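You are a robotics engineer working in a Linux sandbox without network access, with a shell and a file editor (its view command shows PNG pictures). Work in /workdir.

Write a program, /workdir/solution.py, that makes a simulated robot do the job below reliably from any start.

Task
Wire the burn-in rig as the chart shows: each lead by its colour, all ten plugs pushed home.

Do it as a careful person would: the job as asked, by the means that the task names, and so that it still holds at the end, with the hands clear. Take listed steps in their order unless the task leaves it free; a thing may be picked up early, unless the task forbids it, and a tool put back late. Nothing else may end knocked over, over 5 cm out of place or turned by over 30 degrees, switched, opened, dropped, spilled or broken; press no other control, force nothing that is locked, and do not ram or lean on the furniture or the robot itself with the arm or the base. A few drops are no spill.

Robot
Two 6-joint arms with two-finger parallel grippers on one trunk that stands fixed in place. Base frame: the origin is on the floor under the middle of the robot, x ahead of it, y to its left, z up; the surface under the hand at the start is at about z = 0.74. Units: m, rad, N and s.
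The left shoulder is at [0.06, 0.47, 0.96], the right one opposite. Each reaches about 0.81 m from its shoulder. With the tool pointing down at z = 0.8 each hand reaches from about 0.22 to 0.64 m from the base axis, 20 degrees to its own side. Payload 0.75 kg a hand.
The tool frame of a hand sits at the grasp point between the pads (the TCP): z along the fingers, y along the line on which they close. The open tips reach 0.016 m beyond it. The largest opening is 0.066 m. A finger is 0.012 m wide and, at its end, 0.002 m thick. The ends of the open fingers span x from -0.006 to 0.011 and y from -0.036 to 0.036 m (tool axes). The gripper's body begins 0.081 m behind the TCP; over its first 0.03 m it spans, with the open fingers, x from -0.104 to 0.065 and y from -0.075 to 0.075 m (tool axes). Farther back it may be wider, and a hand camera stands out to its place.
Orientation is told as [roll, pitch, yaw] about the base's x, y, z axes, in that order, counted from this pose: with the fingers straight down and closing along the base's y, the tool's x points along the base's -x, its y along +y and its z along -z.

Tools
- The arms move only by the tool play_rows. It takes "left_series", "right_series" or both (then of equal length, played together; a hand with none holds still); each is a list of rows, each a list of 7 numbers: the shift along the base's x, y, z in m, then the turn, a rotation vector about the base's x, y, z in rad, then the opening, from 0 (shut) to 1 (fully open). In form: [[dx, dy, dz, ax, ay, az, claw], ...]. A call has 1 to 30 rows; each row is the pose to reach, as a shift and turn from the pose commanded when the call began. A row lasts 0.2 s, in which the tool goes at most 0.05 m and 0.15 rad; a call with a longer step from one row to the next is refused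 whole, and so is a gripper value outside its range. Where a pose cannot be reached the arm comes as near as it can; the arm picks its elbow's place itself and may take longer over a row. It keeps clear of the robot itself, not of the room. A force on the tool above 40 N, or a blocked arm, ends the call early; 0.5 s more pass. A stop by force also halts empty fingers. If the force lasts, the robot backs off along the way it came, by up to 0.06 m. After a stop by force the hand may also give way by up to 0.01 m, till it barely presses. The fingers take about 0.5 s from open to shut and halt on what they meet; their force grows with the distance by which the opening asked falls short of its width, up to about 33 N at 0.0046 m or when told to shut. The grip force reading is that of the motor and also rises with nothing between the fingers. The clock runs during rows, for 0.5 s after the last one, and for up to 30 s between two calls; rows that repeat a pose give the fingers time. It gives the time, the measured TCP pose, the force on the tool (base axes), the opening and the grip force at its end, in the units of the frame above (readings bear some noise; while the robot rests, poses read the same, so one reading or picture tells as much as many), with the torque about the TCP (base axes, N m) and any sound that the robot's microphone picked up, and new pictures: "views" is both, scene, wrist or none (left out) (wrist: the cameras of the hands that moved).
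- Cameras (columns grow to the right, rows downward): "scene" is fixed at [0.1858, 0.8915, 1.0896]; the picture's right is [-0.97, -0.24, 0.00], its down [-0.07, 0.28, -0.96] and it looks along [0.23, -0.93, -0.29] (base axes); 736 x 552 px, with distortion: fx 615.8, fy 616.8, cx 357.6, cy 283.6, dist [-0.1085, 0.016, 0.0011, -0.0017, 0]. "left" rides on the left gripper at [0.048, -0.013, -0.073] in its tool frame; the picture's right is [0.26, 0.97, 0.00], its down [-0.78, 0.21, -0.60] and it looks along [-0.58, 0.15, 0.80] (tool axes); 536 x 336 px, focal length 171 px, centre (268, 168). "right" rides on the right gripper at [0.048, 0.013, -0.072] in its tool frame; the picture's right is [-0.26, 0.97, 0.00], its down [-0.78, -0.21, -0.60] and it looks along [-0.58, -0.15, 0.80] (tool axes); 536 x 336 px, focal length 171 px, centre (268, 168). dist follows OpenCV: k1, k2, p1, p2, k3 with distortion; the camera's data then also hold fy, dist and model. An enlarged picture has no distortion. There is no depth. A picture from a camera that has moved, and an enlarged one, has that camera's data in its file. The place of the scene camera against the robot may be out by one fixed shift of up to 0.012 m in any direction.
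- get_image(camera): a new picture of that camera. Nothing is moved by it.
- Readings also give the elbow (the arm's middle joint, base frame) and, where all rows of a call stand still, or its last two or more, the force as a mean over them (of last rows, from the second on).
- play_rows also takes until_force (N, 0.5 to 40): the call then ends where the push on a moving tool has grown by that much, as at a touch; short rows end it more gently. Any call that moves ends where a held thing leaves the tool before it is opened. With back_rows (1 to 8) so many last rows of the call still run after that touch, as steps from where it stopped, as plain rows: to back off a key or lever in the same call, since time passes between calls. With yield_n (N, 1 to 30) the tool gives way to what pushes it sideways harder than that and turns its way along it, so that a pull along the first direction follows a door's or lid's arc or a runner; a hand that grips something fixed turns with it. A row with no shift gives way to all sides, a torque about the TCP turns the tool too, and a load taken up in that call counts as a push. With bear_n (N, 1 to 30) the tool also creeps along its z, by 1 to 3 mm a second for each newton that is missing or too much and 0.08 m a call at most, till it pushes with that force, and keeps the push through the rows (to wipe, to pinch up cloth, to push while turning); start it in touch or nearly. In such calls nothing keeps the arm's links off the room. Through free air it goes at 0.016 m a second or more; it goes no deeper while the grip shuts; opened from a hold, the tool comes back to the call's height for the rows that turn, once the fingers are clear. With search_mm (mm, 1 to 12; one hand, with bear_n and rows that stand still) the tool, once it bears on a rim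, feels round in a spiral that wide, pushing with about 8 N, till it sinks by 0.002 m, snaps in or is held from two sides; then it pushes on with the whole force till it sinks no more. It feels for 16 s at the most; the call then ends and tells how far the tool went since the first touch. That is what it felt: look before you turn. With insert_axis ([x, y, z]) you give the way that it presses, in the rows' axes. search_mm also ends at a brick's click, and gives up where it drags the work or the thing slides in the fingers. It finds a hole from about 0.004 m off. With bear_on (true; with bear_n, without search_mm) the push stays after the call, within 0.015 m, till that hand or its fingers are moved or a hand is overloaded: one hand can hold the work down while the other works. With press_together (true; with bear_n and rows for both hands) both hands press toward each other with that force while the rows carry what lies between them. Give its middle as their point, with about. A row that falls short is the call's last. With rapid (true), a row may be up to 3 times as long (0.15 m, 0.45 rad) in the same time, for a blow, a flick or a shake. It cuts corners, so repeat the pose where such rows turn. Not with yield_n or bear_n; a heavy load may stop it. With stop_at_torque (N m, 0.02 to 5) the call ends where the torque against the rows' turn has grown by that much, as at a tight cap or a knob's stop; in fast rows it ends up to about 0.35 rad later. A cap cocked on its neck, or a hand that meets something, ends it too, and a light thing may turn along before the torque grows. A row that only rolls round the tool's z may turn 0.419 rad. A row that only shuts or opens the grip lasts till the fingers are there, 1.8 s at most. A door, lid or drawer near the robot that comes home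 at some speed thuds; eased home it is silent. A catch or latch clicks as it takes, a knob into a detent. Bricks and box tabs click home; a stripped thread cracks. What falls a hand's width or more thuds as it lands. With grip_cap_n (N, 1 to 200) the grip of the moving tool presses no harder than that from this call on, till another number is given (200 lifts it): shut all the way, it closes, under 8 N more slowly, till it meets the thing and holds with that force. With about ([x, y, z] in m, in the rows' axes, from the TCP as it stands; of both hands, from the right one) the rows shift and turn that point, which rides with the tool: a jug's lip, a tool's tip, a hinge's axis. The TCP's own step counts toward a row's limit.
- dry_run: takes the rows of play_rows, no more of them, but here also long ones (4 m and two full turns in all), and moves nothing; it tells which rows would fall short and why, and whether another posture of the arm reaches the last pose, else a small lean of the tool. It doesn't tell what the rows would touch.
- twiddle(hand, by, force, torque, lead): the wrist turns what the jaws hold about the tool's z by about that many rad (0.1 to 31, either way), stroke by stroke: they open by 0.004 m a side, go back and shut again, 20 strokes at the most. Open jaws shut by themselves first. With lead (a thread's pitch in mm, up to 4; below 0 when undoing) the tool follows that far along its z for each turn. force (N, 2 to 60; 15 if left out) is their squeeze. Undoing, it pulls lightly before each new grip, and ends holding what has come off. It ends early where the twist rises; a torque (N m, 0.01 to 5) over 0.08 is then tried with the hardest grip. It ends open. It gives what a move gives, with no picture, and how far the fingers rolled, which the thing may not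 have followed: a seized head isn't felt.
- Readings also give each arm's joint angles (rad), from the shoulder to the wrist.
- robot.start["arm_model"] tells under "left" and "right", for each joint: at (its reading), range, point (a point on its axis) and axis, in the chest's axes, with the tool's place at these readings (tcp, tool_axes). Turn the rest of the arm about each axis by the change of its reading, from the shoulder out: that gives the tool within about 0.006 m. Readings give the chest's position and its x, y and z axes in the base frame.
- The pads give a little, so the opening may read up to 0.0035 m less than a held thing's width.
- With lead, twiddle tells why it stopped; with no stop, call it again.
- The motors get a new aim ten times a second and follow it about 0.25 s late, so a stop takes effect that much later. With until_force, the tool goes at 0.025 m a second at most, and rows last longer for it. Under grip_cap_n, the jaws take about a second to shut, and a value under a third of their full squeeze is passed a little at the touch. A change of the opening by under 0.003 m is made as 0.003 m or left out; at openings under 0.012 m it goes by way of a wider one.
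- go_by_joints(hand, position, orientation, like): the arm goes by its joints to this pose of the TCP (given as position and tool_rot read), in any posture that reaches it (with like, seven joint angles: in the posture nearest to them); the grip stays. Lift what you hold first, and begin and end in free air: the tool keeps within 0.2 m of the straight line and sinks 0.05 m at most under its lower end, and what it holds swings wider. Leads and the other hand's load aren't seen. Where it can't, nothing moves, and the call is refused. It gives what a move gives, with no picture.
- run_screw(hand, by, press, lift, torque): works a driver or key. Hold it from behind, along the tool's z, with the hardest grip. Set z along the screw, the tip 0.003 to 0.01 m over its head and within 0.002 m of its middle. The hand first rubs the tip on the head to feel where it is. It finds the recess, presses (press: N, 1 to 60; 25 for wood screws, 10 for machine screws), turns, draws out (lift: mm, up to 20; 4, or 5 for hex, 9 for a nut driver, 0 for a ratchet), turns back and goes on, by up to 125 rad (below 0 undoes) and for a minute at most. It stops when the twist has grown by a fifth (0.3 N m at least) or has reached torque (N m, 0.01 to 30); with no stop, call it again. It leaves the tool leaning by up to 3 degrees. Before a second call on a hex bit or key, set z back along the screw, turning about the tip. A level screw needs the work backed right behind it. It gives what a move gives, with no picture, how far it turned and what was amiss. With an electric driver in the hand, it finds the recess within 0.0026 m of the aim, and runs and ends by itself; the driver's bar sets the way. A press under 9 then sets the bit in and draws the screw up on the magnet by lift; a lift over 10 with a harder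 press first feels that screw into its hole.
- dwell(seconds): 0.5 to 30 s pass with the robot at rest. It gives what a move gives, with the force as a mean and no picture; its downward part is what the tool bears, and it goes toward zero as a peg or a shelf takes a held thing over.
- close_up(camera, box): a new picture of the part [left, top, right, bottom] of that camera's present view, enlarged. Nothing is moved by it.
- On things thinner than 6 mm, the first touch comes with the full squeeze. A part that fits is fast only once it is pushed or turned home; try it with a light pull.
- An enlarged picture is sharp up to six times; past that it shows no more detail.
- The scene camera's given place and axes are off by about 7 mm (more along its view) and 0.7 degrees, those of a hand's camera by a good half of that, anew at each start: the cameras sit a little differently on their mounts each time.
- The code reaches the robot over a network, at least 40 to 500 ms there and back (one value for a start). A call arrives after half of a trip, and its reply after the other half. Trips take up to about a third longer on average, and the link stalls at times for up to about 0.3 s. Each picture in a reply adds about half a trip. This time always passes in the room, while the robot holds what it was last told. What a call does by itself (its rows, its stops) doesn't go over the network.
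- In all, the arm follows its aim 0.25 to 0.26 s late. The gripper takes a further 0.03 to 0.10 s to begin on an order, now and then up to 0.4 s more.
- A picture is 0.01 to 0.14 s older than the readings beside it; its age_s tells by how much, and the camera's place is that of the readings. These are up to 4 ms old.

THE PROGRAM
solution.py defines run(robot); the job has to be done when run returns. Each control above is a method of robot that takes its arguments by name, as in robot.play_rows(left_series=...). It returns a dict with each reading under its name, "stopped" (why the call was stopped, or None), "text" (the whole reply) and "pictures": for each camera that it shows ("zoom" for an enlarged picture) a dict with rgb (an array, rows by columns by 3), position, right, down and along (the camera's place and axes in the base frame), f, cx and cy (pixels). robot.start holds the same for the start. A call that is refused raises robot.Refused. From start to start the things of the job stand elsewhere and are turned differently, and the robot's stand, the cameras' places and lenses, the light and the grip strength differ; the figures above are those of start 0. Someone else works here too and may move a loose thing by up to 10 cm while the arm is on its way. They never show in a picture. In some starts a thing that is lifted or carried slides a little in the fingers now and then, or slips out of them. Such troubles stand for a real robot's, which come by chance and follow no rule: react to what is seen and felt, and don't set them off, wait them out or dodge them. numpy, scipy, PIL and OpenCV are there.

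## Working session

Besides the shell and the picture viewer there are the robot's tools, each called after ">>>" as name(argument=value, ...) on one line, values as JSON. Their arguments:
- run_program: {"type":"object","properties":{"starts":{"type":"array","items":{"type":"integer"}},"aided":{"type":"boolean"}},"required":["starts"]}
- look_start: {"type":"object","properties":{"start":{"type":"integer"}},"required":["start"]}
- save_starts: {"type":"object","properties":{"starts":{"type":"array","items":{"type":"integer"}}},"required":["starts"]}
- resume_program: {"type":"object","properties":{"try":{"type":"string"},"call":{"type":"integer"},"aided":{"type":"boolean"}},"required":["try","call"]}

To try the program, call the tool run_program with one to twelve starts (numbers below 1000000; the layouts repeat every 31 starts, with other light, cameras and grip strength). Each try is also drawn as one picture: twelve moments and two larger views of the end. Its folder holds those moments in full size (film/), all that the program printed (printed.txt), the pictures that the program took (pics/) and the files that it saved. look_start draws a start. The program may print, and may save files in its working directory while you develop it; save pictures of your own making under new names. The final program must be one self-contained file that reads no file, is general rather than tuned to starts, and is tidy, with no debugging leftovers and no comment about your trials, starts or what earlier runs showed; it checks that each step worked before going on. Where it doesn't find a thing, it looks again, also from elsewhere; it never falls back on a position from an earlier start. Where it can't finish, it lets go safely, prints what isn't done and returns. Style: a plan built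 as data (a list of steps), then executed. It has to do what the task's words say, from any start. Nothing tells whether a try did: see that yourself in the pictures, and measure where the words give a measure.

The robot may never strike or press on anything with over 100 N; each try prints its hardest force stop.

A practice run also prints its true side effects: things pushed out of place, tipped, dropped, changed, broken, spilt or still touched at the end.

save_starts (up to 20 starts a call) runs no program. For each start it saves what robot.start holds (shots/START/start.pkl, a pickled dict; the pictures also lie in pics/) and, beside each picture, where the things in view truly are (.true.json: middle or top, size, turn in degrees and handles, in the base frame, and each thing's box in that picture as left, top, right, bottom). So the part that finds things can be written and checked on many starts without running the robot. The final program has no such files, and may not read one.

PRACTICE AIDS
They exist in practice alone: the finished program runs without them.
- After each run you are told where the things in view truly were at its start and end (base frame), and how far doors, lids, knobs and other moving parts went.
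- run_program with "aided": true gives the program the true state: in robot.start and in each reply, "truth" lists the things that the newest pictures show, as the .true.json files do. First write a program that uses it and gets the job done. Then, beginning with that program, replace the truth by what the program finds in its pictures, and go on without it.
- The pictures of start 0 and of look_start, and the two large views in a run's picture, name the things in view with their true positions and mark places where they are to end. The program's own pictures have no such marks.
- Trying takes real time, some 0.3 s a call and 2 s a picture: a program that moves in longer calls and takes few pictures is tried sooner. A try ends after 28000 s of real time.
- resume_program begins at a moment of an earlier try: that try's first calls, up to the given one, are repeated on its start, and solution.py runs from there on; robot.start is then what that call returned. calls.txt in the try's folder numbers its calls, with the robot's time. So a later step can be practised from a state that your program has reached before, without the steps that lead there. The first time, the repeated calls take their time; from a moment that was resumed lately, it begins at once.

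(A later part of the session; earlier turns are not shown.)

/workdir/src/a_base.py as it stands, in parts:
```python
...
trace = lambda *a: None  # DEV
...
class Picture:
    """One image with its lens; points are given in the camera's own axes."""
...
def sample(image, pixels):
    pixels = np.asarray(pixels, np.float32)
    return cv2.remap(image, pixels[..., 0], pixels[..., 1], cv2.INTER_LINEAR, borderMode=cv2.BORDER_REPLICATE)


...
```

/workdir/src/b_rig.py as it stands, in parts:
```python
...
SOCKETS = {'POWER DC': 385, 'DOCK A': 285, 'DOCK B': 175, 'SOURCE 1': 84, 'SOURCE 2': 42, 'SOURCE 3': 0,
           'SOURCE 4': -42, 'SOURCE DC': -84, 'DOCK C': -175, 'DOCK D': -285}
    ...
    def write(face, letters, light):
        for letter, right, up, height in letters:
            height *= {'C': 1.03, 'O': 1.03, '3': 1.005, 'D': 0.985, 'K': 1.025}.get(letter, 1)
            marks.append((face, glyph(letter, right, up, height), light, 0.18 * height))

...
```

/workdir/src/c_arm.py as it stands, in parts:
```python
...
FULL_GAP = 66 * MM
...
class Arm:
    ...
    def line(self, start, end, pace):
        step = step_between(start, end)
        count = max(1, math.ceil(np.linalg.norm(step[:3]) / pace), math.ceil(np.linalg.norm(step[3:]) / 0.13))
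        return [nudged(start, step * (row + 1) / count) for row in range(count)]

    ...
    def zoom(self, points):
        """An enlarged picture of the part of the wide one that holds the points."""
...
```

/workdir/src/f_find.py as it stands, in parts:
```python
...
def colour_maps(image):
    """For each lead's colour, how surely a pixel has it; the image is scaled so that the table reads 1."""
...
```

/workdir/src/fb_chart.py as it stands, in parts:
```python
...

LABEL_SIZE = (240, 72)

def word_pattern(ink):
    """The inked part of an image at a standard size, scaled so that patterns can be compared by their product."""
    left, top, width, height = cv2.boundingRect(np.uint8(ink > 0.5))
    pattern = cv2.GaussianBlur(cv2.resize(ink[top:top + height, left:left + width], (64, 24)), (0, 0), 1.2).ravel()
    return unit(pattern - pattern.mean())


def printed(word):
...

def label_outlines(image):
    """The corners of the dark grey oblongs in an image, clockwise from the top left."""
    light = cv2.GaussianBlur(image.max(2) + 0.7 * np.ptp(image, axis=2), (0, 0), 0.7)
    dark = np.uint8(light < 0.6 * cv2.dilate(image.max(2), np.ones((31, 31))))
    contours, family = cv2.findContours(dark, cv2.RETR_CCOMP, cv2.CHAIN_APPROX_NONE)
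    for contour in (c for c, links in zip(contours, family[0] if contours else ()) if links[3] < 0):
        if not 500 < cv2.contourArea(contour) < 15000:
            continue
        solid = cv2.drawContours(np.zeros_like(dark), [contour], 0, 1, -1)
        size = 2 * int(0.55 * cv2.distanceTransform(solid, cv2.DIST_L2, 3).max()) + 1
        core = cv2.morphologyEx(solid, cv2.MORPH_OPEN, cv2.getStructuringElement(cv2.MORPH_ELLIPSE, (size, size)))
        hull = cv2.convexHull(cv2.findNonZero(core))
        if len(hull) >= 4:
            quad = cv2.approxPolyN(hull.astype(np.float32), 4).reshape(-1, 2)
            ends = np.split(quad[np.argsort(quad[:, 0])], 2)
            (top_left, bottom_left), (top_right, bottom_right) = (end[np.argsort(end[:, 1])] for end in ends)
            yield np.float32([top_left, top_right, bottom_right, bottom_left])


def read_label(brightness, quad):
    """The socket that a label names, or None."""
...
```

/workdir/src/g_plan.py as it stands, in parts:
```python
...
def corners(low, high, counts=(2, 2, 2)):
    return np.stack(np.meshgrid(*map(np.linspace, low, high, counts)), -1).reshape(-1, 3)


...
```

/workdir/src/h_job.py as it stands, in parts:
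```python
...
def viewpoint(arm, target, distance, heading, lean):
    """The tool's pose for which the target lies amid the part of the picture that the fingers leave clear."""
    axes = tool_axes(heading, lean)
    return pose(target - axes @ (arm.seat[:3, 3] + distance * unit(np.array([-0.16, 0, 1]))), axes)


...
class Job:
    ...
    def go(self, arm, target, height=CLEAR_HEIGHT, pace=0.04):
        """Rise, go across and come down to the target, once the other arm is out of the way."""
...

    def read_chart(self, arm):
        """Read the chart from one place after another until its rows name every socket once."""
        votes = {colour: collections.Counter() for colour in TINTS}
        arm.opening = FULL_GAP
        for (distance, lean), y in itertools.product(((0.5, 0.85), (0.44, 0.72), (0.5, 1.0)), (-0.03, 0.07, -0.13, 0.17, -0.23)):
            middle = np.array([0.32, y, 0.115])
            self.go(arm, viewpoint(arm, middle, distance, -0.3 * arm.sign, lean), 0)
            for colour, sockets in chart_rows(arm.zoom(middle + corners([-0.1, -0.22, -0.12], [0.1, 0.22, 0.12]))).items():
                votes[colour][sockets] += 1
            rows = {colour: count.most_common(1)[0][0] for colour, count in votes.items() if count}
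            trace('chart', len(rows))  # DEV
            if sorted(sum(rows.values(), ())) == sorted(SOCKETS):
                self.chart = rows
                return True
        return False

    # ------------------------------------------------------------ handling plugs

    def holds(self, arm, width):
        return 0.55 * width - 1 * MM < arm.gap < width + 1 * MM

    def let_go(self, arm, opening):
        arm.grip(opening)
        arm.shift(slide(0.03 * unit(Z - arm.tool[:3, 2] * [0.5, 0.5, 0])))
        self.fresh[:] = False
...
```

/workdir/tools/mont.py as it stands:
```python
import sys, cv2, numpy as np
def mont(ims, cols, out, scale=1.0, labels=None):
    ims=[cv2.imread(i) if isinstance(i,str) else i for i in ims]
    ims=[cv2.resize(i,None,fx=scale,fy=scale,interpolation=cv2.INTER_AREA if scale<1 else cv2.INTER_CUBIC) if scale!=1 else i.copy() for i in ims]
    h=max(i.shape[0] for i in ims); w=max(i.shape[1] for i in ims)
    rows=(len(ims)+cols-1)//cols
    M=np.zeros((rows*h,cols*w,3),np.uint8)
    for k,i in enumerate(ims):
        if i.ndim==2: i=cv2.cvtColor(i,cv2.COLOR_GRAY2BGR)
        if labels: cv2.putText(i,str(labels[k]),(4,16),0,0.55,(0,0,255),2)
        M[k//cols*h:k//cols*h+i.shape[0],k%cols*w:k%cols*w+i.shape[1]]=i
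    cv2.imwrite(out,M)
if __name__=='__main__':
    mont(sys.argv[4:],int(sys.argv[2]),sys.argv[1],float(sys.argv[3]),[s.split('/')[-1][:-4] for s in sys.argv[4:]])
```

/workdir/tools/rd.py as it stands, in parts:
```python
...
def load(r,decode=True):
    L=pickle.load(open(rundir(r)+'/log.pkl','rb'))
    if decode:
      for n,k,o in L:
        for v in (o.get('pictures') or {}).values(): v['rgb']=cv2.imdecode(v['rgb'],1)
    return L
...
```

View /workdir/v/c15.png

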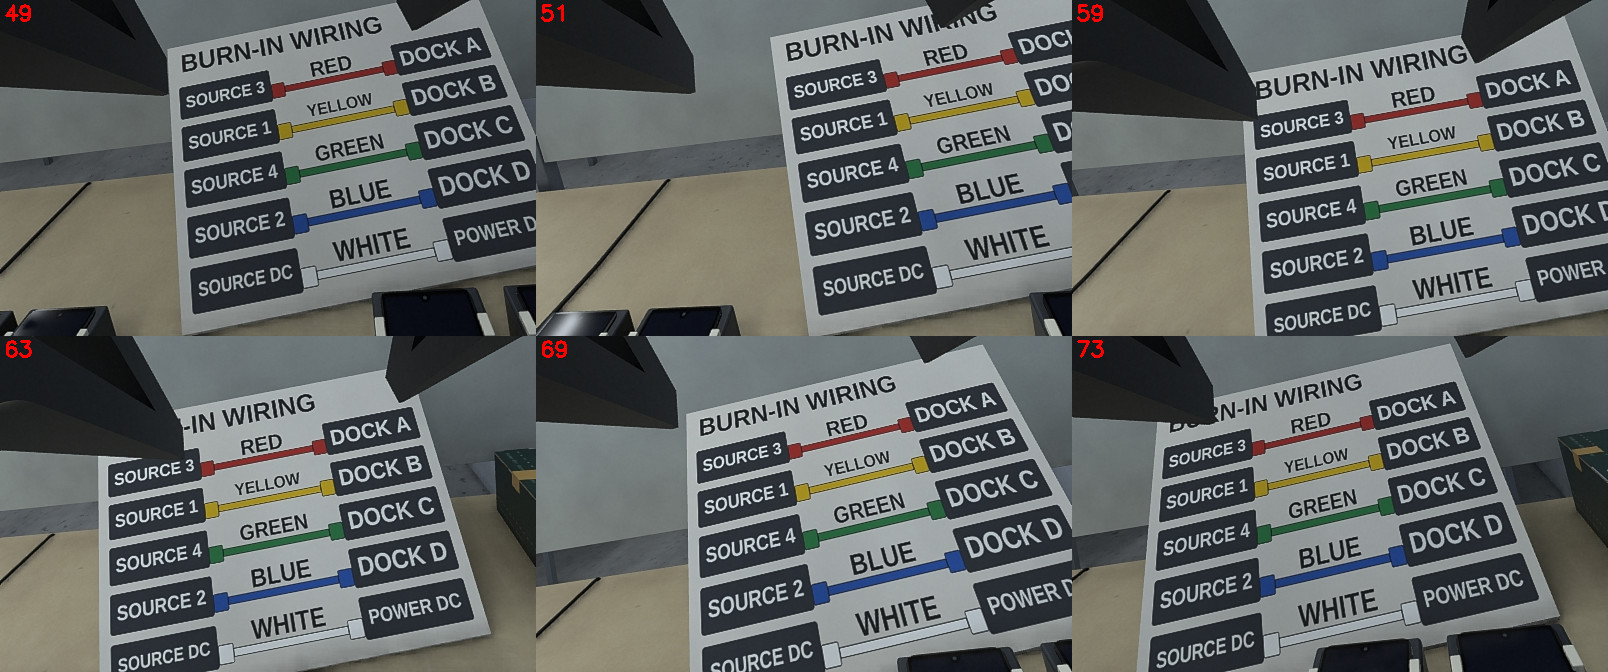

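View /workdir/v/c21.png

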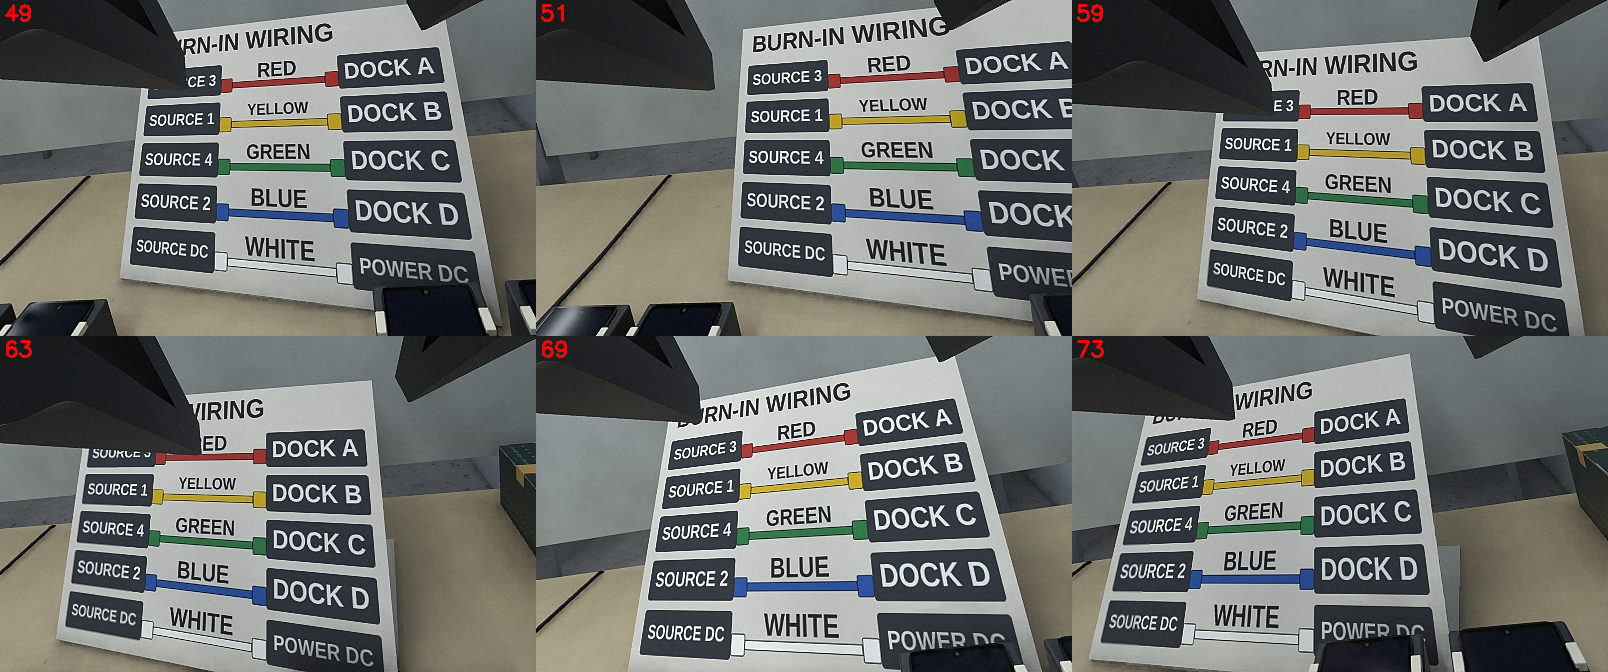

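```bash
cd /workdir/tools && cat > chart3.py <<'EOF'
from rd import *
from fb_chart import *
import itertools
# gather chart pictures
import os
if not os.path.exists('/workdir/cache/charts.pkl'):
    D=[]
    for d in sorted(glob.glob('/workdir/runs/015_*')):
        idx=[int(l.split()[1][1:]) for l in open(d+'/trace.txt') if ' chart ' in l and 'FAILED' not in l]
        L=load(d,False)
        for i in idx: D.append((d[-12:],i,L[i][2]['pictures']['zoom'],L[i][2]['state'],L[i][1]))
    pickle.dump(D,open('/workdir/cache/charts.pkl','wb'))
D=pickle.load(open('/workdir/cache/charts.pkl','rb')); print(len(D))
def drawn_lines(strength):
    count, marks, stats, _ = cv2.connectedComponentsWithStats(np.uint8(strength > 0.5))
    for mark in 1+np.argsort(-stats[1:, cv2.CC_STAT_AREA])[:5]:
        if stats[mark,cv2.CC_STAT_AREA]<100: continue
        pixels = np.argwhere(marks == mark)[:, ::-1].astype(float)
        middle = pixels.mean(0)
        axes = np.linalg.eigh(np.cov(pixels.T))[1].T
        way = axes[1]*np.sign(axes[1,0])
        along, across = (pixels - middle) @ way, (pixels-middle)@axes[0]
        if 5 * np.ptp(across) < np.ptp(along) < 12*np.ptp(across):
            on=along[abs(across)<1.5]
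            yield middle + np.outer([on.min()-0.5, on.max()+0.5], way)
ims=[]
for d,i,v,st,k in D[::7]:
    im=np.ascontiguousarray(cv2.imdecode(v['rgb'],1)[::-1,::-1]).astype(np.float32)
    paper=np.median(im[im.min(2)>np.percentile(im.min(2),90)],0)
    maps=colour_maps(im/paper); lines={c:list(drawn_lines(maps[c])) for c in ('red','yellow','green','blue')}
    print(d,i,paper,{c:len(l) for c,l in lines.items()})
    if all(lines.values()):
        src=np.concatenate([l[0] for l in lines.values()]); dst=np.array([(200+200*u,70+70*r) for r in range(4) for u in (0,1)],float)
        H,_=cv2.findHomography(src,dst); print(np.abs(cv2.perspectiveTransform(src[None],H)[0]-dst).max())
        ims.append(cv2.warpPerspective(im,H,(600,420))[...,::-1].astype(np.uint8))
ims=ims[:9]; ims+=[np.zeros_like(ims[0])]*(-len(ims)%3)
cv2.imwrite('/workdir/v/t.png',np.vstack([np.hstack(ims[i:i+3]) for i in range(0,len(ims),3)]))
EOF
python chart3.py
```

```text
73
s/015_start0 49 [252. 249. 237.] {'red': 1, 'yellow': 1, 'green': 1, 'blue': 1}
0.34508856960042067
/015_start15 51 [170. 176. 176.] {'red': 1, 'yellow': 1, 'green': 1, 'blue': 1}
0.3540284384782808
/015_start15 65 [159. 165. 166.] {'red': 1, 'yellow': 0, 'green': 0, 'blue': 0}
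s/015_start2 49 [180. 190. 195.] {'red': 1, 'yellow': 1, 'green': 1, 'blue': 1}
0.5632666553407546
/015_start21 57 [202. 206. 204.] {'red': 1, 'yellow': 1, 'green': 1, 'blue': 1}
0.5375977402313481
/015_start21 71 [217. 221. 221.] {'red': 1, 'yellow': 1, 'green': 1, 'blue': 1}
0.24765896079981076
/015_start27 49 [193. 185. 179.] {'red': 1, 'yellow': 1, 'green': 1, 'blue': 1}
0.5017966814196484
/015_start27 63 [188. 181. 175.] {'red': 1, 'yellow': 1, 'green': 1, 'blue': 1}
0.7440081234096283
/015_start27 77 [183. 176. 170.] {'red': 1, 'yellow': 1, 'green': 1, 'blue': 1}
0.8423185235451456
s/015_start4 49 [179. 184. 187.] {'red': 1, 'yellow': 1, 'green': 1, 'blue': 1}
37.73622116149659
s/015_start8 53 [141. 146. 143.] {'red': 1, 'yellow': 1, 'green': 1, 'blue': 1}
0.38633290661431374
```

View /workdir/v/t.png

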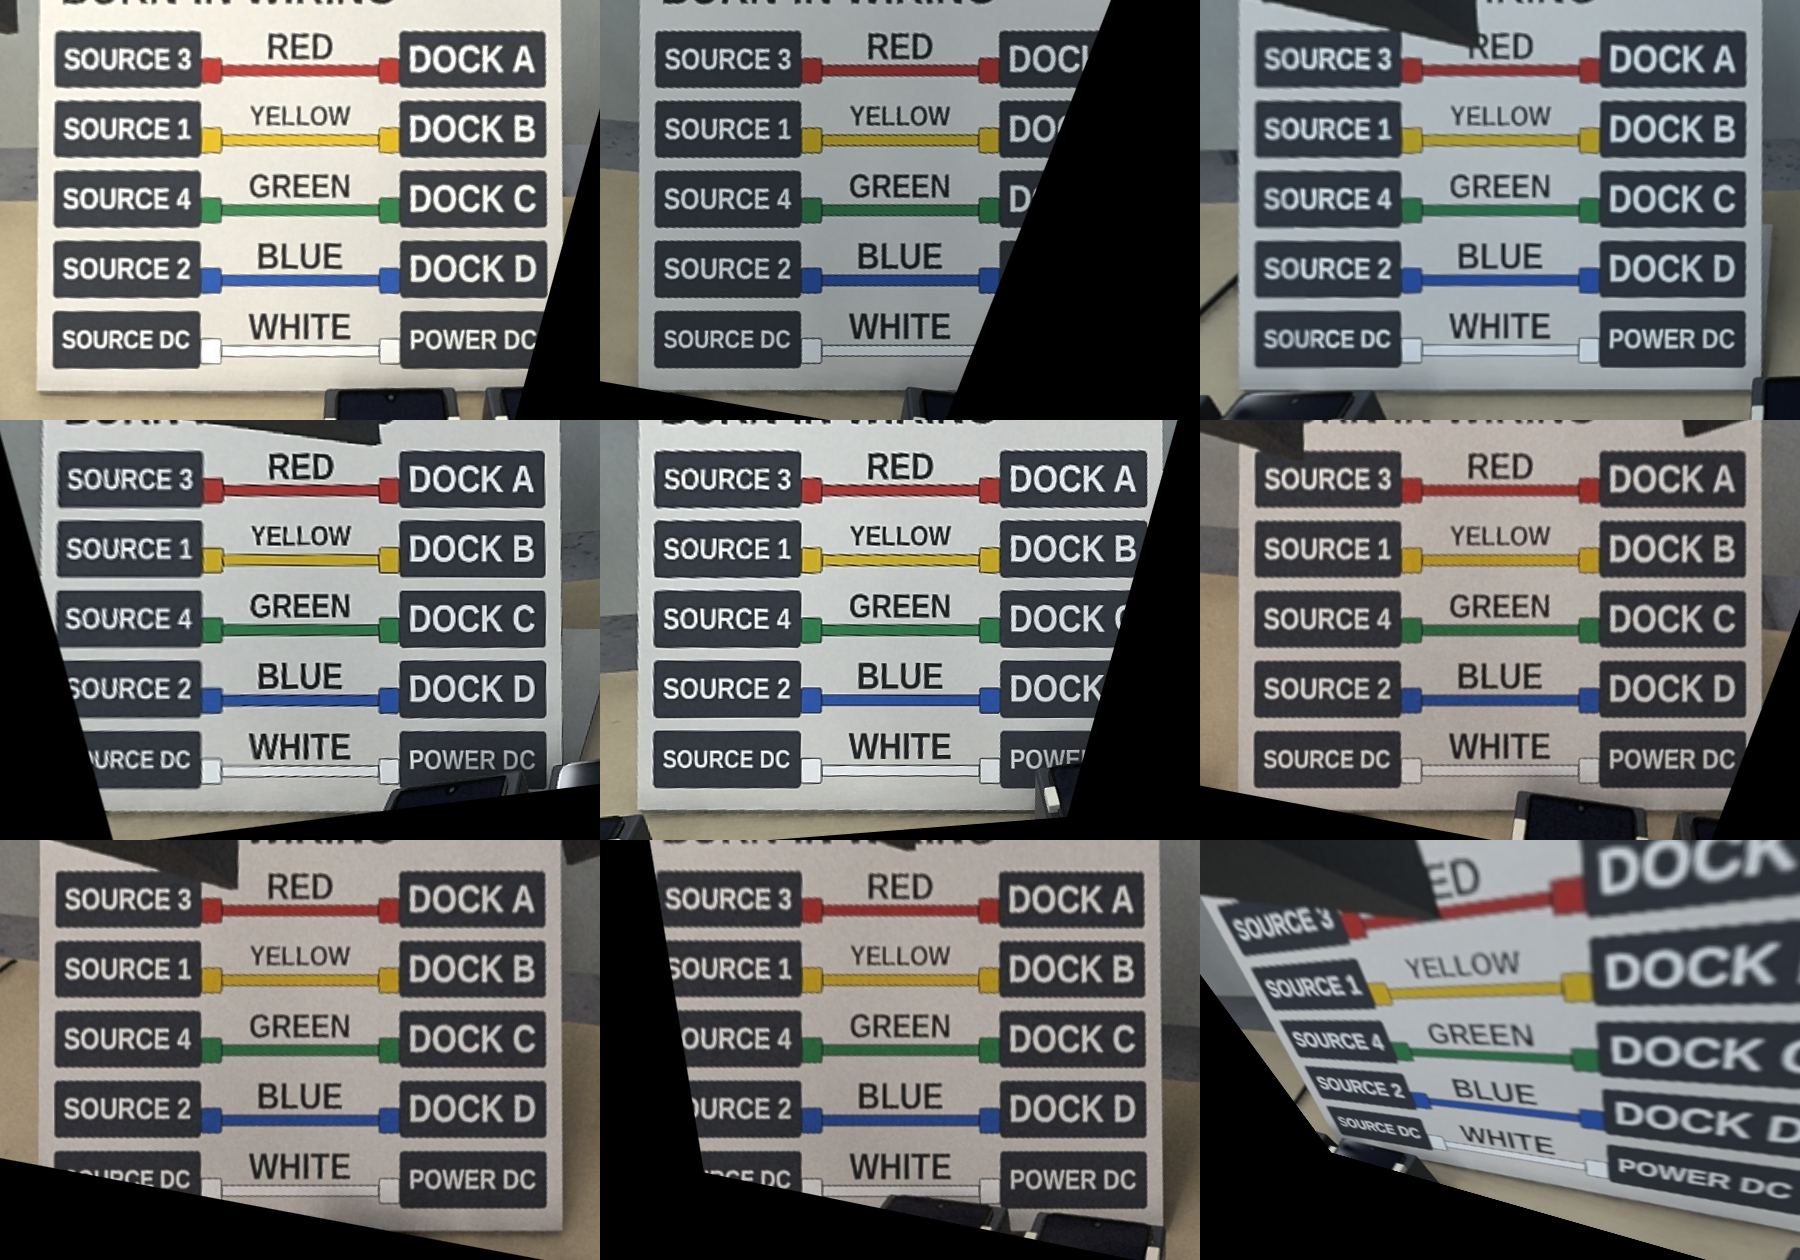

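```bash
cd /workdir && python - <<'EOF'
p='src/fb_chart.py'; t=open(p).read()
a=t.index('def label_outlines'); 
t=t[:a]+'''def read_label(face):
    """The socket that a label names, or None."""
    low, high = np.percentile(face, [25, 97])
    ink = np.clip((face - low) / max(high - low, 20), 0, 1)
    columns = np.flatnonzero((ink > 0.5).sum(0) > 2)
    if len(columns) < 60:
        return None
    space = np.argmax(np.diff(columns))
    words = [word_pattern(ink[:, first:last + 1]) for first, last in (columns[[0, space]], columns[[space + 1, -1]])]
    likeness = {name: np.array([printed(word) @ seen for word, seen in zip(name.split(), words)]) for name in SOCKETS}
    second, best = sorted(likeness, key=lambda name: likeness[name].sum())[-2:]
    trace('label', best, tuple(likeness[best]), second, tuple(likeness[second]))  # DEV
    return best if likeness[best].min() > 0.6 and (likeness[best] - likeness[second]).sum() > 0.08 else None


def drawn_lines(strength):
    """The left and right ends of the largest long patches in a colour's map."""
    _, marks, stats, _ = cv2.connectedComponentsWithStats(np.uint8(strength > 0.5))
    areas = stats[1:, cv2.CC_STAT_AREA]
    for mark in [index + 1 for index in np.argsort(-areas)[:4] if areas[index] > 100]:
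        pixels = np.argwhere(marks == mark)[:, ::-1].astype(float)
        middle = pixels.mean(0)
        normal, way = np.linalg.eigh(np.cov(pixels.T))[1].T
        way = way * np.sign(way[0])
        along, across = (pixels - middle) @ way, (pixels - middle) @ normal
        core = along[abs(across) < 1.5]
        if len(core) and 5 * np.ptp(across) < np.ptp(core) < 12 * np.ptp(across):
            yield middle + np.outer([core.min() - 0.5, core.max() + 0.5], way)


def chart_labels(picture):
    """The sockets that the chart names in a hand's picture, as {(colour, end of its line): socket}.

    The chart is straightened by its coloured lines.  The white one, which is hard to see, takes the row they leave.
    """
    image = np.ascontiguousarray(picture.rgb[::-1, ::-1])
    palest, brightness, best = image.min(2), image.max(2), {}
    maps = colour_maps(image / np.median(image[palest >= np.percentile(palest, 90)], 0))
    choices = [[(colour, ends) for ends in drawn_lines(maps[colour])] for colour in TINTS if colour != 'white']
    for lines, gap in itertools.product(itertools.product(*choices), range(len(TINTS))):
        colours, ends = zip(*sorted(lines, key=lambda line: line[1][:, 1].sum()))
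        grid = np.array([(end, row) for row in range(len(TINTS)) if row != gap for end in (0, 1)], float)
        warp = cv2.findHomography(grid, np.concatenate(ends))[0]
        if warp is None or abs(cv2.perspectiveTransform(grid[None], warp) - np.concatenate(ends)).max() > 2:
            continue
        labels = {}
        for (row, colour), end in itertools.product(enumerate(colours[:gap] + ('white',) + colours[gap:]), (0, 1)):
            pixels = cv2.perspectiveTransform(LABEL_FACE + [LABEL_MIDDLES[end], row], warp)
            if ((pixels > 0) & (pixels < picture.size)).all():
                labels[colour, end] = read_label(sample(brightness, pixels))
        best = max(best, {key: name for key, name in labels.items() if name}, key=len)
    return best
'''
t=t.replace('LABEL_SIZE = (240, 72)','''# Where the labels' print lies: across in lengths of a line from its left end, and down in rows from the line.
LABEL_MIDDLES = (-0.36, 1.365)
LABEL_FACE = np.stack(np.meshgrid(np.linspace(-0.34, 0.34, 230), np.linspace(-0.44, 0.12, 52)), -1)''')
open(p,'w').write(t)
EOF
cd tools && cat > chart3.py <<'EOF'
from rd import *
from fb_chart import *
import fb_chart,time
D=pickle.load(open('/workdir/cache/charts.pkl','rb'))
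T={'red':('SOURCE 3','DOCK A'),'yellow':('SOURCE 1','DOCK B'),'green':('SOURCE 4','DOCK C'),'blue':('SOURCE 2','DOCK D'),'white':('SOURCE DC','POWER DC')}
last=None; t=time.time()
for d,i,v,st,k in D:
    if d!=last: print('\n',d,end=' '); last=d
    r=chart_labels(Picture(dict(v,rgb=cv2.imdecode(v['rgb'],1))))
    print(len(r),*[f'WRONG{k}{n}' for k,n in r.items() if T[k[0]][k[1]]!=n],end=' ')
print(time.time()-t)
EOF
python chart3.py
```

```text
 s/015_start0 9 5 10 
 s/015_start1 10 9 10 
 /015_start15 8 5 10 0 10 7 0 9 0 9 7 5 9 0 9 
 s/015_start2 10 10 5 
 /015_start21 9 5 9 0 8 8 5 8 0 9 9 6 9 0 7 
 /015_start26 0 9 5 
 /015_start27 9 5 9 0 6 7 4 9 0 9 8 4 9 0 5 
 /015_start30 10 7 10 0 5 10 
 s/015_start4 0 9 5 8 
 s/015_start7 10 
 s/015_start8 10 10 7 9 
 s/015_start9 10 6.7643043994903564
```

```bash
cd /workdir/tools && cat > chart4.py <<'EOF'
from rd import *
from fb_chart import *
D=pickle.load(open('/workdir/cache/charts.pkl','rb'))
T={'red':('SOURCE 3','DOCK A'),'yellow':('SOURCE 1','DOCK B'),'green':('SOURCE 4','DOCK C'),'blue':('SOURCE 2','DOCK D'),'white':('SOURCE DC','POWER DC')}
for sc in (0.75,0.6):
  tot=0; wrong=0
  for d,i,v,st,k in D:
    im=cv2.resize(cv2.imdecode(v['rgb'],1),None,fx=sc,fy=sc,interpolation=cv2.INTER_AREA)
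    r=chart_labels(Picture(dict(v,rgb=im))); tot+=len(r); wrong+=sum(T[k[0]][k[1]]!=n for k,n in r.items())
  print(sc,tot,wrong)
print(sum(len(chart_labels(Picture(dict(v,rgb=cv2.imdecode(v['rgb'],1))))) for d,i,v,st,k in D), [round(v['f']/171,1) for d,i,v,st,k in D[:20]])
import json
for s in range(31):
    f=glob.glob(f'/workdir/shots/{s}/pics/*scene.true.json')
    if f:
        j=json.load(open(f[0])); th=j if isinstance(j,list) else j.get('things',j)
        print(s,[(x.get('middle'),x.get('turn')) for x in th if 'chart' in str(x.get('name'))],end='; ')
EOF
python chart4.py; grep -h "wiring chart" -o -r ../runs/015_start*/ 2>/dev/null | head -2
```

```text
0.75 469 0
0.6 461 0
476 [2.1, 2.1, 2.1, 2.1, 2.2, 2.1, 2.1, 2.1, 2.1, 2.2, 2.1, 1.9, 1.9, 1.9, 2.1, 1.9, 2.1, 2.2, 2.2, 2.2]
0 []; 1 []; 2 []; 3 []; 4 []; 5 []; 6 []; 7 []; 8 []; 9 []; 10 []; 11 []; 12 []; 13 []; 14 []; 15 [(None, None)]; 16 []; 17 []; 18 []; 19 []; 20 []; 21 []; 22 []; 23 []; 24 []; 25 []; 26 []; 27 []; 28 []; 29 []; 30 []; 
```

```bash
cd /workdir && python - <<'EOF'
p='src/h_job.py'; t=open(p).read()
a=t.index('    def read_chart'); b=t.index('    # ------------------------------------------------------------ handling plugs')
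t=t[:a]+'''    def read_chart(self, arm):
        """Read the chart from one place after another until it has named every socket once, the last by exclusion."""
        votes = {place: collections.Counter() for place in itertools.product(TINTS, (0, 1))}
        arm.opening = FULL_GAP
        for (distance, lean), y in itertools.product(((0.5, 0.85), (0.44, 0.72), (0.5, 1.0)), (-0.03, -0.13, 0.07, -0.23, 0.17)):
            middle = np.array([0.32, y, 0.115])
            self.go(arm, viewpoint(arm, middle, distance, -0.3 * arm.sign, lean), 0)
            for place, socket in chart_labels(arm.zoom(middle + corners([-0.14, -0.3, -0.15], [0.1, 0.3, 0.12]))).items():
                votes[place][socket] += 1
            named = {place: count.most_common(1)[0][0] for place, count in votes.items() if count}
            unnamed = [socket for socket in SOCKETS if socket not in named.values()]
            trace('chart', len(named))  # DEV
            if len(unnamed) == len(votes) - len(named) <= 1:
                self.chart = {colour: [named.get((colour, end)) or unnamed[0] for end in (0, 1)] for colour in TINTS}
                return True
        return False

'''+t[b:]
open(p,'w').write(t)
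EOF
for s in 0 1 2 4 7 8 9 26 30; do echo "== $s"; grep "at socket" runs/015_start$s/trace.txt | awk '{printf "%s %s%s %s %s%s %s %s| ", $2,$5,$6,$7,$8,$9,$10,$11} END{print ""}' | cut -c1-900; done
```

```text
== 0
#1691 SOURCE4 0.11 [-2.3 -0.8 -0.| #1693 SOURCE4 0.09 [-1.2 -0.7 -0.5| #1826 POWERDC 0.93 [1.2 -0.1 0.6| #1828 DOCKA 0.99 [0.6 -0.1 0.9| #1830 DOCKB 0.98 [1.3 0.1 0.2| #1832 SOURCE2 0.98 [0.7 0.1 0.8| #1834 SOURCE3 0.99 [0.8 0.2 0.7| #1836 SOURCE4 0.99 [0.2 -0.4 0.8| #1839 DOCKC 0.92 [0.3 0.1 0.8| #1841 DOCKD 0.97 [0.8 0. 1.3| #2003 POWERDC 0.91 [1.1 -0. 0.3| #2005 DOCKA 0.98 [0.7 -0.1 1.| #2007 DOCKB 0.99 [0.9 -0.1 0.1| #2009 SOURCE2 0.98 [0.8 0.1 0.5| #2011 SOURCE3 0.98 [0.7 -0. 0.5| #2013 SOURCE4 0.99 [0.4 0.1 0.3| #2015 SOURCEDC 0.93 [0.1 0.7 2.3| #2018 DOCKC 0.91 [0.1 0. 0.6| #2020 DOCKD 0.96 [0.1 -0.4 0.9| #2181 POWERDC 0.00 [0. -0. 0.| #2182 POWERDC 0.00 [0. -0. 0.| #2183 DOCKA 0.00 [0. -0. 0.| #2184 DOCKA 0.00 [0. -0. 0.| #2185 DOCKB 0.91 [-1.5 -1.6 0.2| #2186 SOURCE2 0.95 [-3.8 -0.3 -0.2| #2187 SOURCE3 0.97 [-4.5 0.9 -1.3| #2188 SOURCE4 0.98 [-5.1 1. -1.8| #2189 SOURCEDC 0.91 [-
== 1
#120 POWERDC 0.15 [-2.1-1.1 0.4 0.1| #122 POWERDC 0.03 [-5.60. -0.1 0.2| #352 SOURCE2 0.13 [-0.7 1.9 0.1| #354 SOURCE2 0.14 [-3.2 1.7 -0.8| #1231 POWERDC 0.89 [0. 0.5 0.8| #1233 DOCKA 0.99 [1.2 0.3 0.3| #1235 DOCKB 0.99 [1.2 0.2 0.3| #1237 SOURCE1 0.99 [0. 0.3 0.3| #1239 SOURCE3 0.97 [0.3 1. 1.2| #1241 SOURCE4 0.99 [1.1 -0.1 0.8| #1244 SOURCEDC 0.94 [0.3 0. 2.1| #1246 DOCKC 0.91 [0.9 0.1 0.6| #1248 DOCKD 0.13 [-0.90.5 -0.1 -0.3| #1250 DOCKD 0.17 [0.8 1.6 0.1| #2248 POWERDC 0.89 [-0.10.5 0.8 1.4| #2250 DOCKA 0.99 [1.3 0.2 0.1| #2252 DOCKB 0.99 [1.1 0.3 -0.1| #2254 SOURCE1 0.99 [-0.0.1 0.1 -2.8| #2256 SOURCE3 0.99 [0.1 1.2 0.1| #2258 SOURCE4 0.99 [1.1 0.2 0.9| #2261 SOURCEDC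 0.94 [0.2 -0. 2.| #2263 DOCKC 0.92 [0.9 0.4 0.7| #2265 DOCKD 0.94 [0.8 0.5 1.8| #3090 POWERDC 0.90 [-0.10.4 0.8 4.4| #3092 DOCKA 0.99 [1. 0.3 0.1| #3094 DOCKB 0.99 [0.5 0.3 0.1| #3096 SOURCE1 0.90 [-0.1 0.9 0.3| #3098 
== 2
#341 SOURCEDC 0.91 [-3.4 0.1 1.| #352 SOURCEDC 0.92 [-3.7 0.2 1.3| #1245 SOURCE4 0.12 [-1.54. -0. -6.9| #1247 SOURCE4 0.09 [-4.93.8 0.2 -8.2| #1420 POWERDC 0.95 [1.1 0.2 0.8| #1422 DOCKA 0.97 [1.1 -0.1 0.6| #1424 DOCKB 0.96 [0.8 0.1 0.5| #1426 SOURCE1 0.98 [0.9 -0.1 -0.| #1428 SOURCE2 0.98 [0.8 -0.3 0.9| #1430 SOURCE3 0.98 [0.5 0.2 0.9| #1433 SOURCEDC 0.94 [0.5 -0.4 1.5| #1435 DOCKC 0.93 [0.6 -0.2 0.2| #1437 DOCKD 0.97 [0.5 -0.4 1.1| #1742 POWERDC 0.93 [0.6 0.1 1.6| #1744 DOCKA 0.97 [0.8 0. 0.4| #1746 DOCKB 0.96 [1.3 0.3 0.5| #1748 SOURCE1 0.98 [0.8 -0.1 0.3| #1750 SOURCE2 0.99 [0.9 0. 1.1| #1752 SOURCE3 0.98 [0.2 0.3 0.7| #1754 SOURCE4 0.99 [0.4 -0.2 0.9| #1757 SOURCEDC 0.93 [0.5 -0.5 1.8| #1759 DOCKC 0.93 [0.7 -0.3 0.4| #1761 DOCKD 0.97 [0.5 -0.4 1.2| 
== 4
#485 DOCKB 0.12 [4.2 2.4 0.3| #487 DOCKB 0.20 [0.5 2.4 -1.7| #533 DOCKB 0.13 [4.4 2.1 0.4| #535 DOCKB 0.19 [-0.1 2.3 -1.| #582 DOCKB 0.13 [4.4 2.2 0.4| #584 DOCKB 0.20 [0.3 2.3 -1.6| #630 DOCKB 0.13 [4.2 2.6 0.2| #632 DOCKB 0.20 [0.5 2.5 -1.7| #679 DOCKB 0.12 [4.3 2.4 0.3| #681 DOCKB 0.20 [0. 2.3 -1.6| #727 DOCKB 0.11 [4.4 2.4 0.3| #729 DOCKB 0.19 [0.4 2.2 -1.6| #776 DOCKB 0.13 [4.3 2.5 0.3| #778 DOCKB 0.19 [0.4 2.2 -1.5| #824 DOCKB 0.11 [4.2 2.5 0.3| #826 DOCKB 0.20 [0.6 2.5 -1.7| #872 DOCKB 0.13 [4.3 2.6 0.2| #874 DOCKB 0.19 [0.6 2.4 -1.7| #1250 DOCKA 0.99 [1.4 -0. 0.8| #1252 SOURCE1 0.99 [0.5 0.9 0.1| #1255 SOURCE3 0.99 [0.5 -0.3 0.7| #1257 SOURCE4 0.94 [0.9 -0.1 0.6| #1259 SOURCEDC 0.88 [0.5 -0.1 1.8| #1261 DOCKC 0.91 [0.7 -0.5 0.9| #1263 DOCKD 0.94 [0.8 0.1 0.8| #1898 DOCKA 0.99 [1.3 0.2 0.7|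 #1900 SOURCE1 0.99 [1.1 0.3 0.3| #1903 SOURCE3 0.97 [0.6 0.2 1.| #1905 SOURCE4 0.91 [1.2 0.
== 7
#1038 POWERDC 0.93 [0.4 -0.3 1.3| #1040 DOCKA 0.96 [0.6 -0.3 0.7| #1042 DOCKB 0.94 [0.2 -0.3 0.2| #1044 SOURCE1 0.97 [0.6 -0.5 0.4| #1046 SOURCE2 0.98 [0.3 -0.1 0.9| #1048 SOURCE3 0.97 [0.1 -0.4 0.7| #1051 SOURCEDC 0.94 [0.6 -0.3 1.7| #1053 DOCKC 0.97 [0.7 -0.1 0.3| #1055 DOCKD 0.99 [0.4 0.1 0.8| #1125 POWERDC 0.95 [0.3 -0.2 1.2| #1127 DOCKA 0.95 [0.6 -0.4 0.5| #1129 DOCKB 0.95 [0.1 -0.4 0.5| #1131 SOURCE1 0.96 [0.7 -0.3 0.2| #1133 SOURCE2 0.99 [0.4 0.3 1.| #1135 SOURCE3 0.97 [-0.1-0.5 0.7 -3.9| #1138 SOURCEDC 0.93 [0.9 -0.1 1.3| #1140 DOCKC 0.97 [0.6 -0.2 0.3| #1142 DOCKD 0.97 [0.7 -0.1 1.2| #1213 POWERDC 0.93 [-0.-0.3 1.5 -4.| #1215 DOCKA 0.97 [0.5 -0.5 0.7| #1217 DOCKB 0.95 [0.6 -0.5 0.3| #1219 SOURCE1 0.97 [0.6 -0.5 0.4| #1221 SOURCE2 0.98 [0.5 0. 1.2| #1223 SOURCE3 0.95 [-0.-0.5 0.9 -4.2| #1226 SOURCEDC 0.94 [0.9 -0.4 1.3| #1228 DOCKC 0.95 [0.5 0.2 0.6| #1230 DOCKD 0.97 [0.7 -0. 0.8
== 8
#1224 SOURCE3 0.08 [0.7 0.8 -0.| #1226 SOURCE3 0.08 [0.5 0.9 -0.1| #1238 SOURCE3 0.08 [0.8 0.7 -0.| #1240 SOURCE3 0.12 [-0.4-1.3 -0.4 19.4| #1257 SOURCE3 0.09 [0.7 0.9 -0.1| #1259 SOURCE3 0.13 [-0.4-0.6 -0.4 20.3| #1467 DOCKA 0.95 [1.2 -0.3 0.6| #1469 DOCKB 0.95 [1.3 -0.2 0.3| #1471 SOURCE1 0.96 [0.9 0. 0.2| #1474 SOURCEDC 0.92 [0.5 -0.8 1.9| #1476 DOCKC 0.94 [0.6 -0.6 0.9| #1478 DOCKD 0.95 [0.8 -0.5 1.7| #1734 SOURCE3 0.10 [-7.9 -1.9 -0.3| #1736 SOURCE3 0.03 [-4.9-0.3 0. 0.| #2397 SOURCE4 0.27 [-9.4 -2.7 -0.| #2399 SOURCE4 0.28 [-9.6 -2.6 -0.3| #2411 SOURCE4 0.17 [-7.7 -2.6 -0.1| #2413 SOURCE4 0.12 [-11.2 -2.9 -0.8| #2607 POWERDC 0.91 [0.7 0.2 1.| #2609 DOCKA 0.99 [1.5 -0.3 -0.1| #2611 DOCKB 0.97 [1.5 -0.2 0.2| #2613 SOURCE1 0.99 [1.2 -0.2 0.2| #2615 SOURCE4 0.99 [0.41. 0.3 5.4| #2618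 SOURCEDC 0.90 [0.2 -0.4 2.4| #2620 DOCKC 0.95 [0.6 -0.3 0.5| #2622 DOCKD 0.98 [0.6 -0.6 1.5| #3424 POWE
== 9
#52 DOCKB 0.10 [3.7 0.5 0.4| #54 DOCKB 0.13 [-1.2 -2.6 -0.5| #295 SOURCE3 0.99 [-2.2 0.8 0.6| #1168 POWERDC 0.92 [0.7 0.6 0.9| #1170 DOCKA 0.00 [-0.0. 0. -0.| #1172 DOCKA 0.00 [0. 0. -0.| #1174 DOCKB 0.98 [0.4 0.2 0.4| #1176 SOURCE1 0.97 [0.8 0.1 0.3| #1178 SOURCE2 0.99 [-0.3-0.2 1.4 9.7| #1180 SOURCE3 0.98 [0.1 0.4 1.1| #1182 SOURCE4 0.99 [0.6 -0.1 0.8| #1185 DOCKC 0.94 [1.2 0.5 0.4| #1187 DOCKD 0.97 [0.4 0.8 1.2| #1262 POWERDC 0.93 [0.7 0.6 0.5| #1264 DOCKA 0.99 [0.4 0.4 0.8| #1266 DOCKB 0.98 [0.5 0.2 0.5| #1268 SOURCE1 0.97 [0.6 0.1 0.3| #1270 SOURCE2 0.99 [-0.2-0.3 1.5 7.3| #1272 SOURCE3 0.98 [-0.1 0.1 0.9| #1274 SOURCE4 0.99 [0.8 -0.1 0.9| #1277 DOCKC 0.95 [1.3 0.2 0.4| #1279 DOCKD 0.98 [0.7 0.7 1.| #1476 POWERDC 0.92 [0.7 0.3 0.7| #1478 DOCKA 0.97 [0. 0.9 0.5| #1480 DOCKB 0.98 [0.2 0.3 0.4| #1482 SOURCE1 0.97 [0.5 -0. 0.2| #1484 SOURCE2 0.99 [-0.40.1 1.5 7.4| #1486 SOURCE3 0.99 [-0
== 26
#355 SOURCE2 0.20 [-0.1-0.7 -0.2 1.| #357 SOURCE2 0.21 [-2.8 -0.7 -0.4| #643 POWERDC 0.93 [0.7 -0.4 1.2| #645 DOCKA 0.96 [0.7 -0.2 0.7| #647 DOCKB 0.95 [0.2 0.4 0.2| #649 SOURCE1 0.98 [0.9 0.2 0.5| #651 SOURCE3 0.98 [0.6 0.2 0.5| #654 SOURCEDC 0.89 [1.1 -0.1 2.2| #656 DOCKC 0.94 [1.3 0.2 0.5| #658 DOCKD 0.95 [1. 0.1 1.1| #833 POWERDC 0.91 [1. -0. 0.7| #835 DOCKA 0.97 [0.9 -0. 0.8| #837 DOCKB 0.99 [0.5 -0.2 0.1| #839 SOURCE1 0.95 [1. 0.3 0.4| #841 SOURCE3 0.98 [0.8 0.3 0.2| #844 SOURCE4 0.99 [1.3 0.3 0.3| #846 SOURCEDC 0.90 [1. 0.2 2.| #848 DOCKC 0.91 [1.6 0.5 0.7| #850 DOCKD 0.96 [1. 0.2 1.5| #937 POWERDC 0.93 [0.9 -0. 0.8| #939 DOCKA 0.97 [1. -0.1 0.6| #941 DOCKB 0.98 [0.6 -0. 0.| #943 SOURCE1 0.95 [1.1 0.2 0.3| #945 SOURCE3 0.99 [0.8 0.1 0.2| #948 SOURCE4 0.97 [1.3 0.2 0.4|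 #950 SOURCEDC 0.90 [0.9 -0. 1.8| #952 DOCKC 0.95 [1.6 0.3 0.5| #954 DOCKD 0.98 [1.4 0.6 1.3| 
== 30
#707 POWERDC 0.94 [0.5 0.1 0.7| #709 DOCKA 0.94 [-0. 0.2 0.2| #711 SOURCE2 0.99 [4.8 -5.3 6.3| #713 SOURCE2 0.99 [-2. 2.2 -0.5| #715 SOURCE3 0.99 [2.1 -2.5 2.6| #718 SOURCE4 0.97 [0.8 0. 0.6| #720 SOURCEDC 0.92 [0.6 0.1 2.| #722 DOCKC 0.92 [1.4 0.3 0.3| #724 DOCKD 0.96 [0.8 0. 1.3| #853 POWERDC 0.95 [0.7 0.1 0.8| #855 DOCKA 0.93 [0.6 0.3 0.2| #857 SOURCE2 0.98 [0.9 -0.6 1.| #859 SOURCE3 0.99 [1.9 -2.3 1.4| #862 SOURCE4 0.97 [0.7 -0.1 0.4| #864 SOURCEDC 0.92 [0.4 -0.1 2.1| #866 DOCKC 0.91 [1.2 0.1 0.3| #868 DOCKD 0.97 [0.9 0.1 1.2| #997 POWERDC 0.94 [0.5 0.1 0.7| #999 DOCKA 0.95 [0.3 0.4 0.5| #1001 SOURCE2 0.98 [0.8 -0.6 1.4| #1003 SOURCE3 0.99 [2.2 -2.5 1.3| #1006 SOURCE4 0.93 [0.8 -0. 0.4| #1008 SOURCEDC 0.93 [0.5 -0.1 1.9| #1010 DOCKC 0.92 [0.9 0.1 0.2| #1012 DOCKD 0.94 [0.9 0.3 1.2| 
```

```bash
cd /workdir && tv() { grep -v -E "spot|sight|label|REACH|held|PROBE" $1; }; tv runs/015_start0/trace.txt | tail -42 | cut -c1-190; echo; tv runs/015_start9/trace.txt | grep -n -B6 -A3 "#1170 " | cut -c1-220; grep REACH runs/015_start9/trace.txt | tail -5 | cut -c1-250
```

```text
4332 #2157 GRIP [-127.3 -55. 6.2] -91.43 (left direct 11.00 0.45 0 0 7.00) 6.85 False
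4337 #2160 NOT PICKED False
4337 #2160 TRY yellow SOURCE 1
4342 #2163 GRIP [-128. -54.8 6.3] -90.62 (left direct 14.00 0.45 0 0 7.00) 8.13 False
4342 #2163 NOT PICKED False
4342 #2163 TRY yellow SOURCE 1
4342 #2164 GRIP [-128.2 -54.6 6.3] -90.94 (left direct 19.00 0.45 0 0 7.00) 9.84 False
4342 #2164 NOT PICKED False
4342 #2164 TRY yellow SOURCE 1
4342 #2165 GRIP [-128.3 -54.5 6.3] -90.60 (left relay 7.00 0.00 0 0 7.00) 10.28 ([-120. 61. 6.] -90.00)
4342 #2165 NOT PICKED False
4342 #2165 TRY yellow SOURCE 1
4342 #2166 GRIP [-128.3 -54.4 6.3] -90.55 (right relay 7.00 0.00 0 0 7.00) 10.29 ([-144. -89. 6.] -90.00)
4351 #2168 NOT PICKED False
4351 #2168 TRY yellow SOURCE 1
4359 #2172 GRIP [-130.2 -53.2 6.3] -90.48 (left relay 7.00 0.00 3.14 0 7.00) 11.39 ([-144. -89. 6.] -90.00)
4359 #2172 NOT PICKED False
4359 #2172 TRY yellow SOURCE 1
4359 #2173 GRIP [-130.1 -53.2 6.3] -90.84 (right relay 7.00 0.00 3.14 0 7.00) 11.75 ([-144. -89. 6.] -90.00)
4365 #2175 NOT PICKED False
4365 #2175 TRY yellow SOURCE 1
4378 #2180 GRIP [-133.5 -51.3 6.3] -91.41 (left direct 11.00 0.45 0 0 7.00) 13.61 False
4378 #2180 NOT PICKED False
4378 #2180 FAILED plug the yellow lead into SOURCE 1
4378 #2181 at socket POWER DC 0.00 [ 0. -0. 0. 0. 0. 0.]
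4378 #2182 at socket POWER DC 0.00 [ 0. -0. 0. 0. 0. 0.]
4378 #2182 FAILED see the white plug home in POWER DC
4378 #2183 at socket DOCK A 0.00 [ 0. -0. 0. 0. 0. 0.]
4378 #2184 at socket DOCK A 0.00 [ 0. -0. 0. 0. 0. 0.]
4378 #2184 FAILED see the red plug home in DOCK A
4378 #2185 at socket DOCK B 0.91 [ -1.5 -1.6 0.2 18.3 -19.1 -8.3]
4378 #2185 FAILED see the yellow plug home in SOURCE 1
4378 #2186 at socket SOURCE 2 0.95 [ -3.8 -0.3 -0.2 -21.3 -17.6 -10. ]
4378 #2186 FAILED see the blue plug home in SOURCE 2
4378 #2187 at socket SOURCE 3 0.97 [ -4.5 0.9 -1.3 57.7 20.2 -63.1]
4378 #2187 FAILED see the red plug home in SOURCE 3
4378 #2188 at socket SOURCE 4 0.98 [ -5.1 1. -1.8 6. 22.4 -89. ]
4378 #2188 FAILED see the green plug home in SOURCE 4
4378 #2189 at socket SOURCE DC 0.91 [ -5.3 1.4 0. -14. -17.3 -28.8]
4378 #2189 FAILED see the white plug home in SOURCE DC
4385 #2191 at socket DOCK C 0.95 [ 0.2 -0.3 0.2 -0.3 -5.9 17.8]
4388 #2193 at socket DOCK D 0.96 [ -0.1 -0.4 0.7 -0.5 -21.9 15.3]

275-2018 #1150 before left [-10. -0.4 -0. -2. 1.2 -4.3]
276-2036 #1150 press 20 6  None [-12.1 5.2 1.8] 18.70 ([0.0054, 0.0029, 0.0012])
277-2036 #1150 no snap [ -3.2 0.9 0.3 13.4 54.5 -74.3]
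278-2044 #1161 press 30 6 : the force on the too snap [-17. 6.3 -2.7] 19.00 ([0.0036, -0.0014, -0.0006])
279-2048 #1164 SEATED SOURCE 4
280-2052 #1168 at socket POWER DC 0.92 [ 0.7 0.6 0.9 0.6 2.3 19.6]
281:2054 #1170 at socket DOCK A 0.00 [-0. 0. 0. -0. 0. -0.]
282-2056 #1172 at socket DOCK A 0.00 [ 0. 0. -0. 0. 0. -0.]
283-2056 #1172 FAILED see the red plug home in DOCK A
284-2058 #1174 at socket DOCK B 0.98 [ 0.4 0.2 0.4 -4.6 6.8 55.9]
2549 #1456 REACH (right hand out of reach, approached as far as the arm can: row 1 (row 1: the arm is stretched; short by 0.038 m and 0.0 rad))
2553 #1459 REACH (right hand out of reach, approached as far as the arm can: row 3 (row 3: the arm is stretched; short by 0.036 m and 0.0 rad))
2554 #1461 REACH (right hand out of reach, approached as far as the arm can: row 1 (row 1: the arm is stretched; short by 0.034 m and 0.0 rad))
2556 #1463 REACH (right hand out of reach, approached as far as the arm can: row 1 (row 1: the arm is stretched; short by 0.032 m and 0.0 rad))
2557 #1465 REACH (right hand out of reach, approached as far as the arm can: row 1 (row 1: the arm is stretched; short by 0.026 m and 0.0 rad))
```

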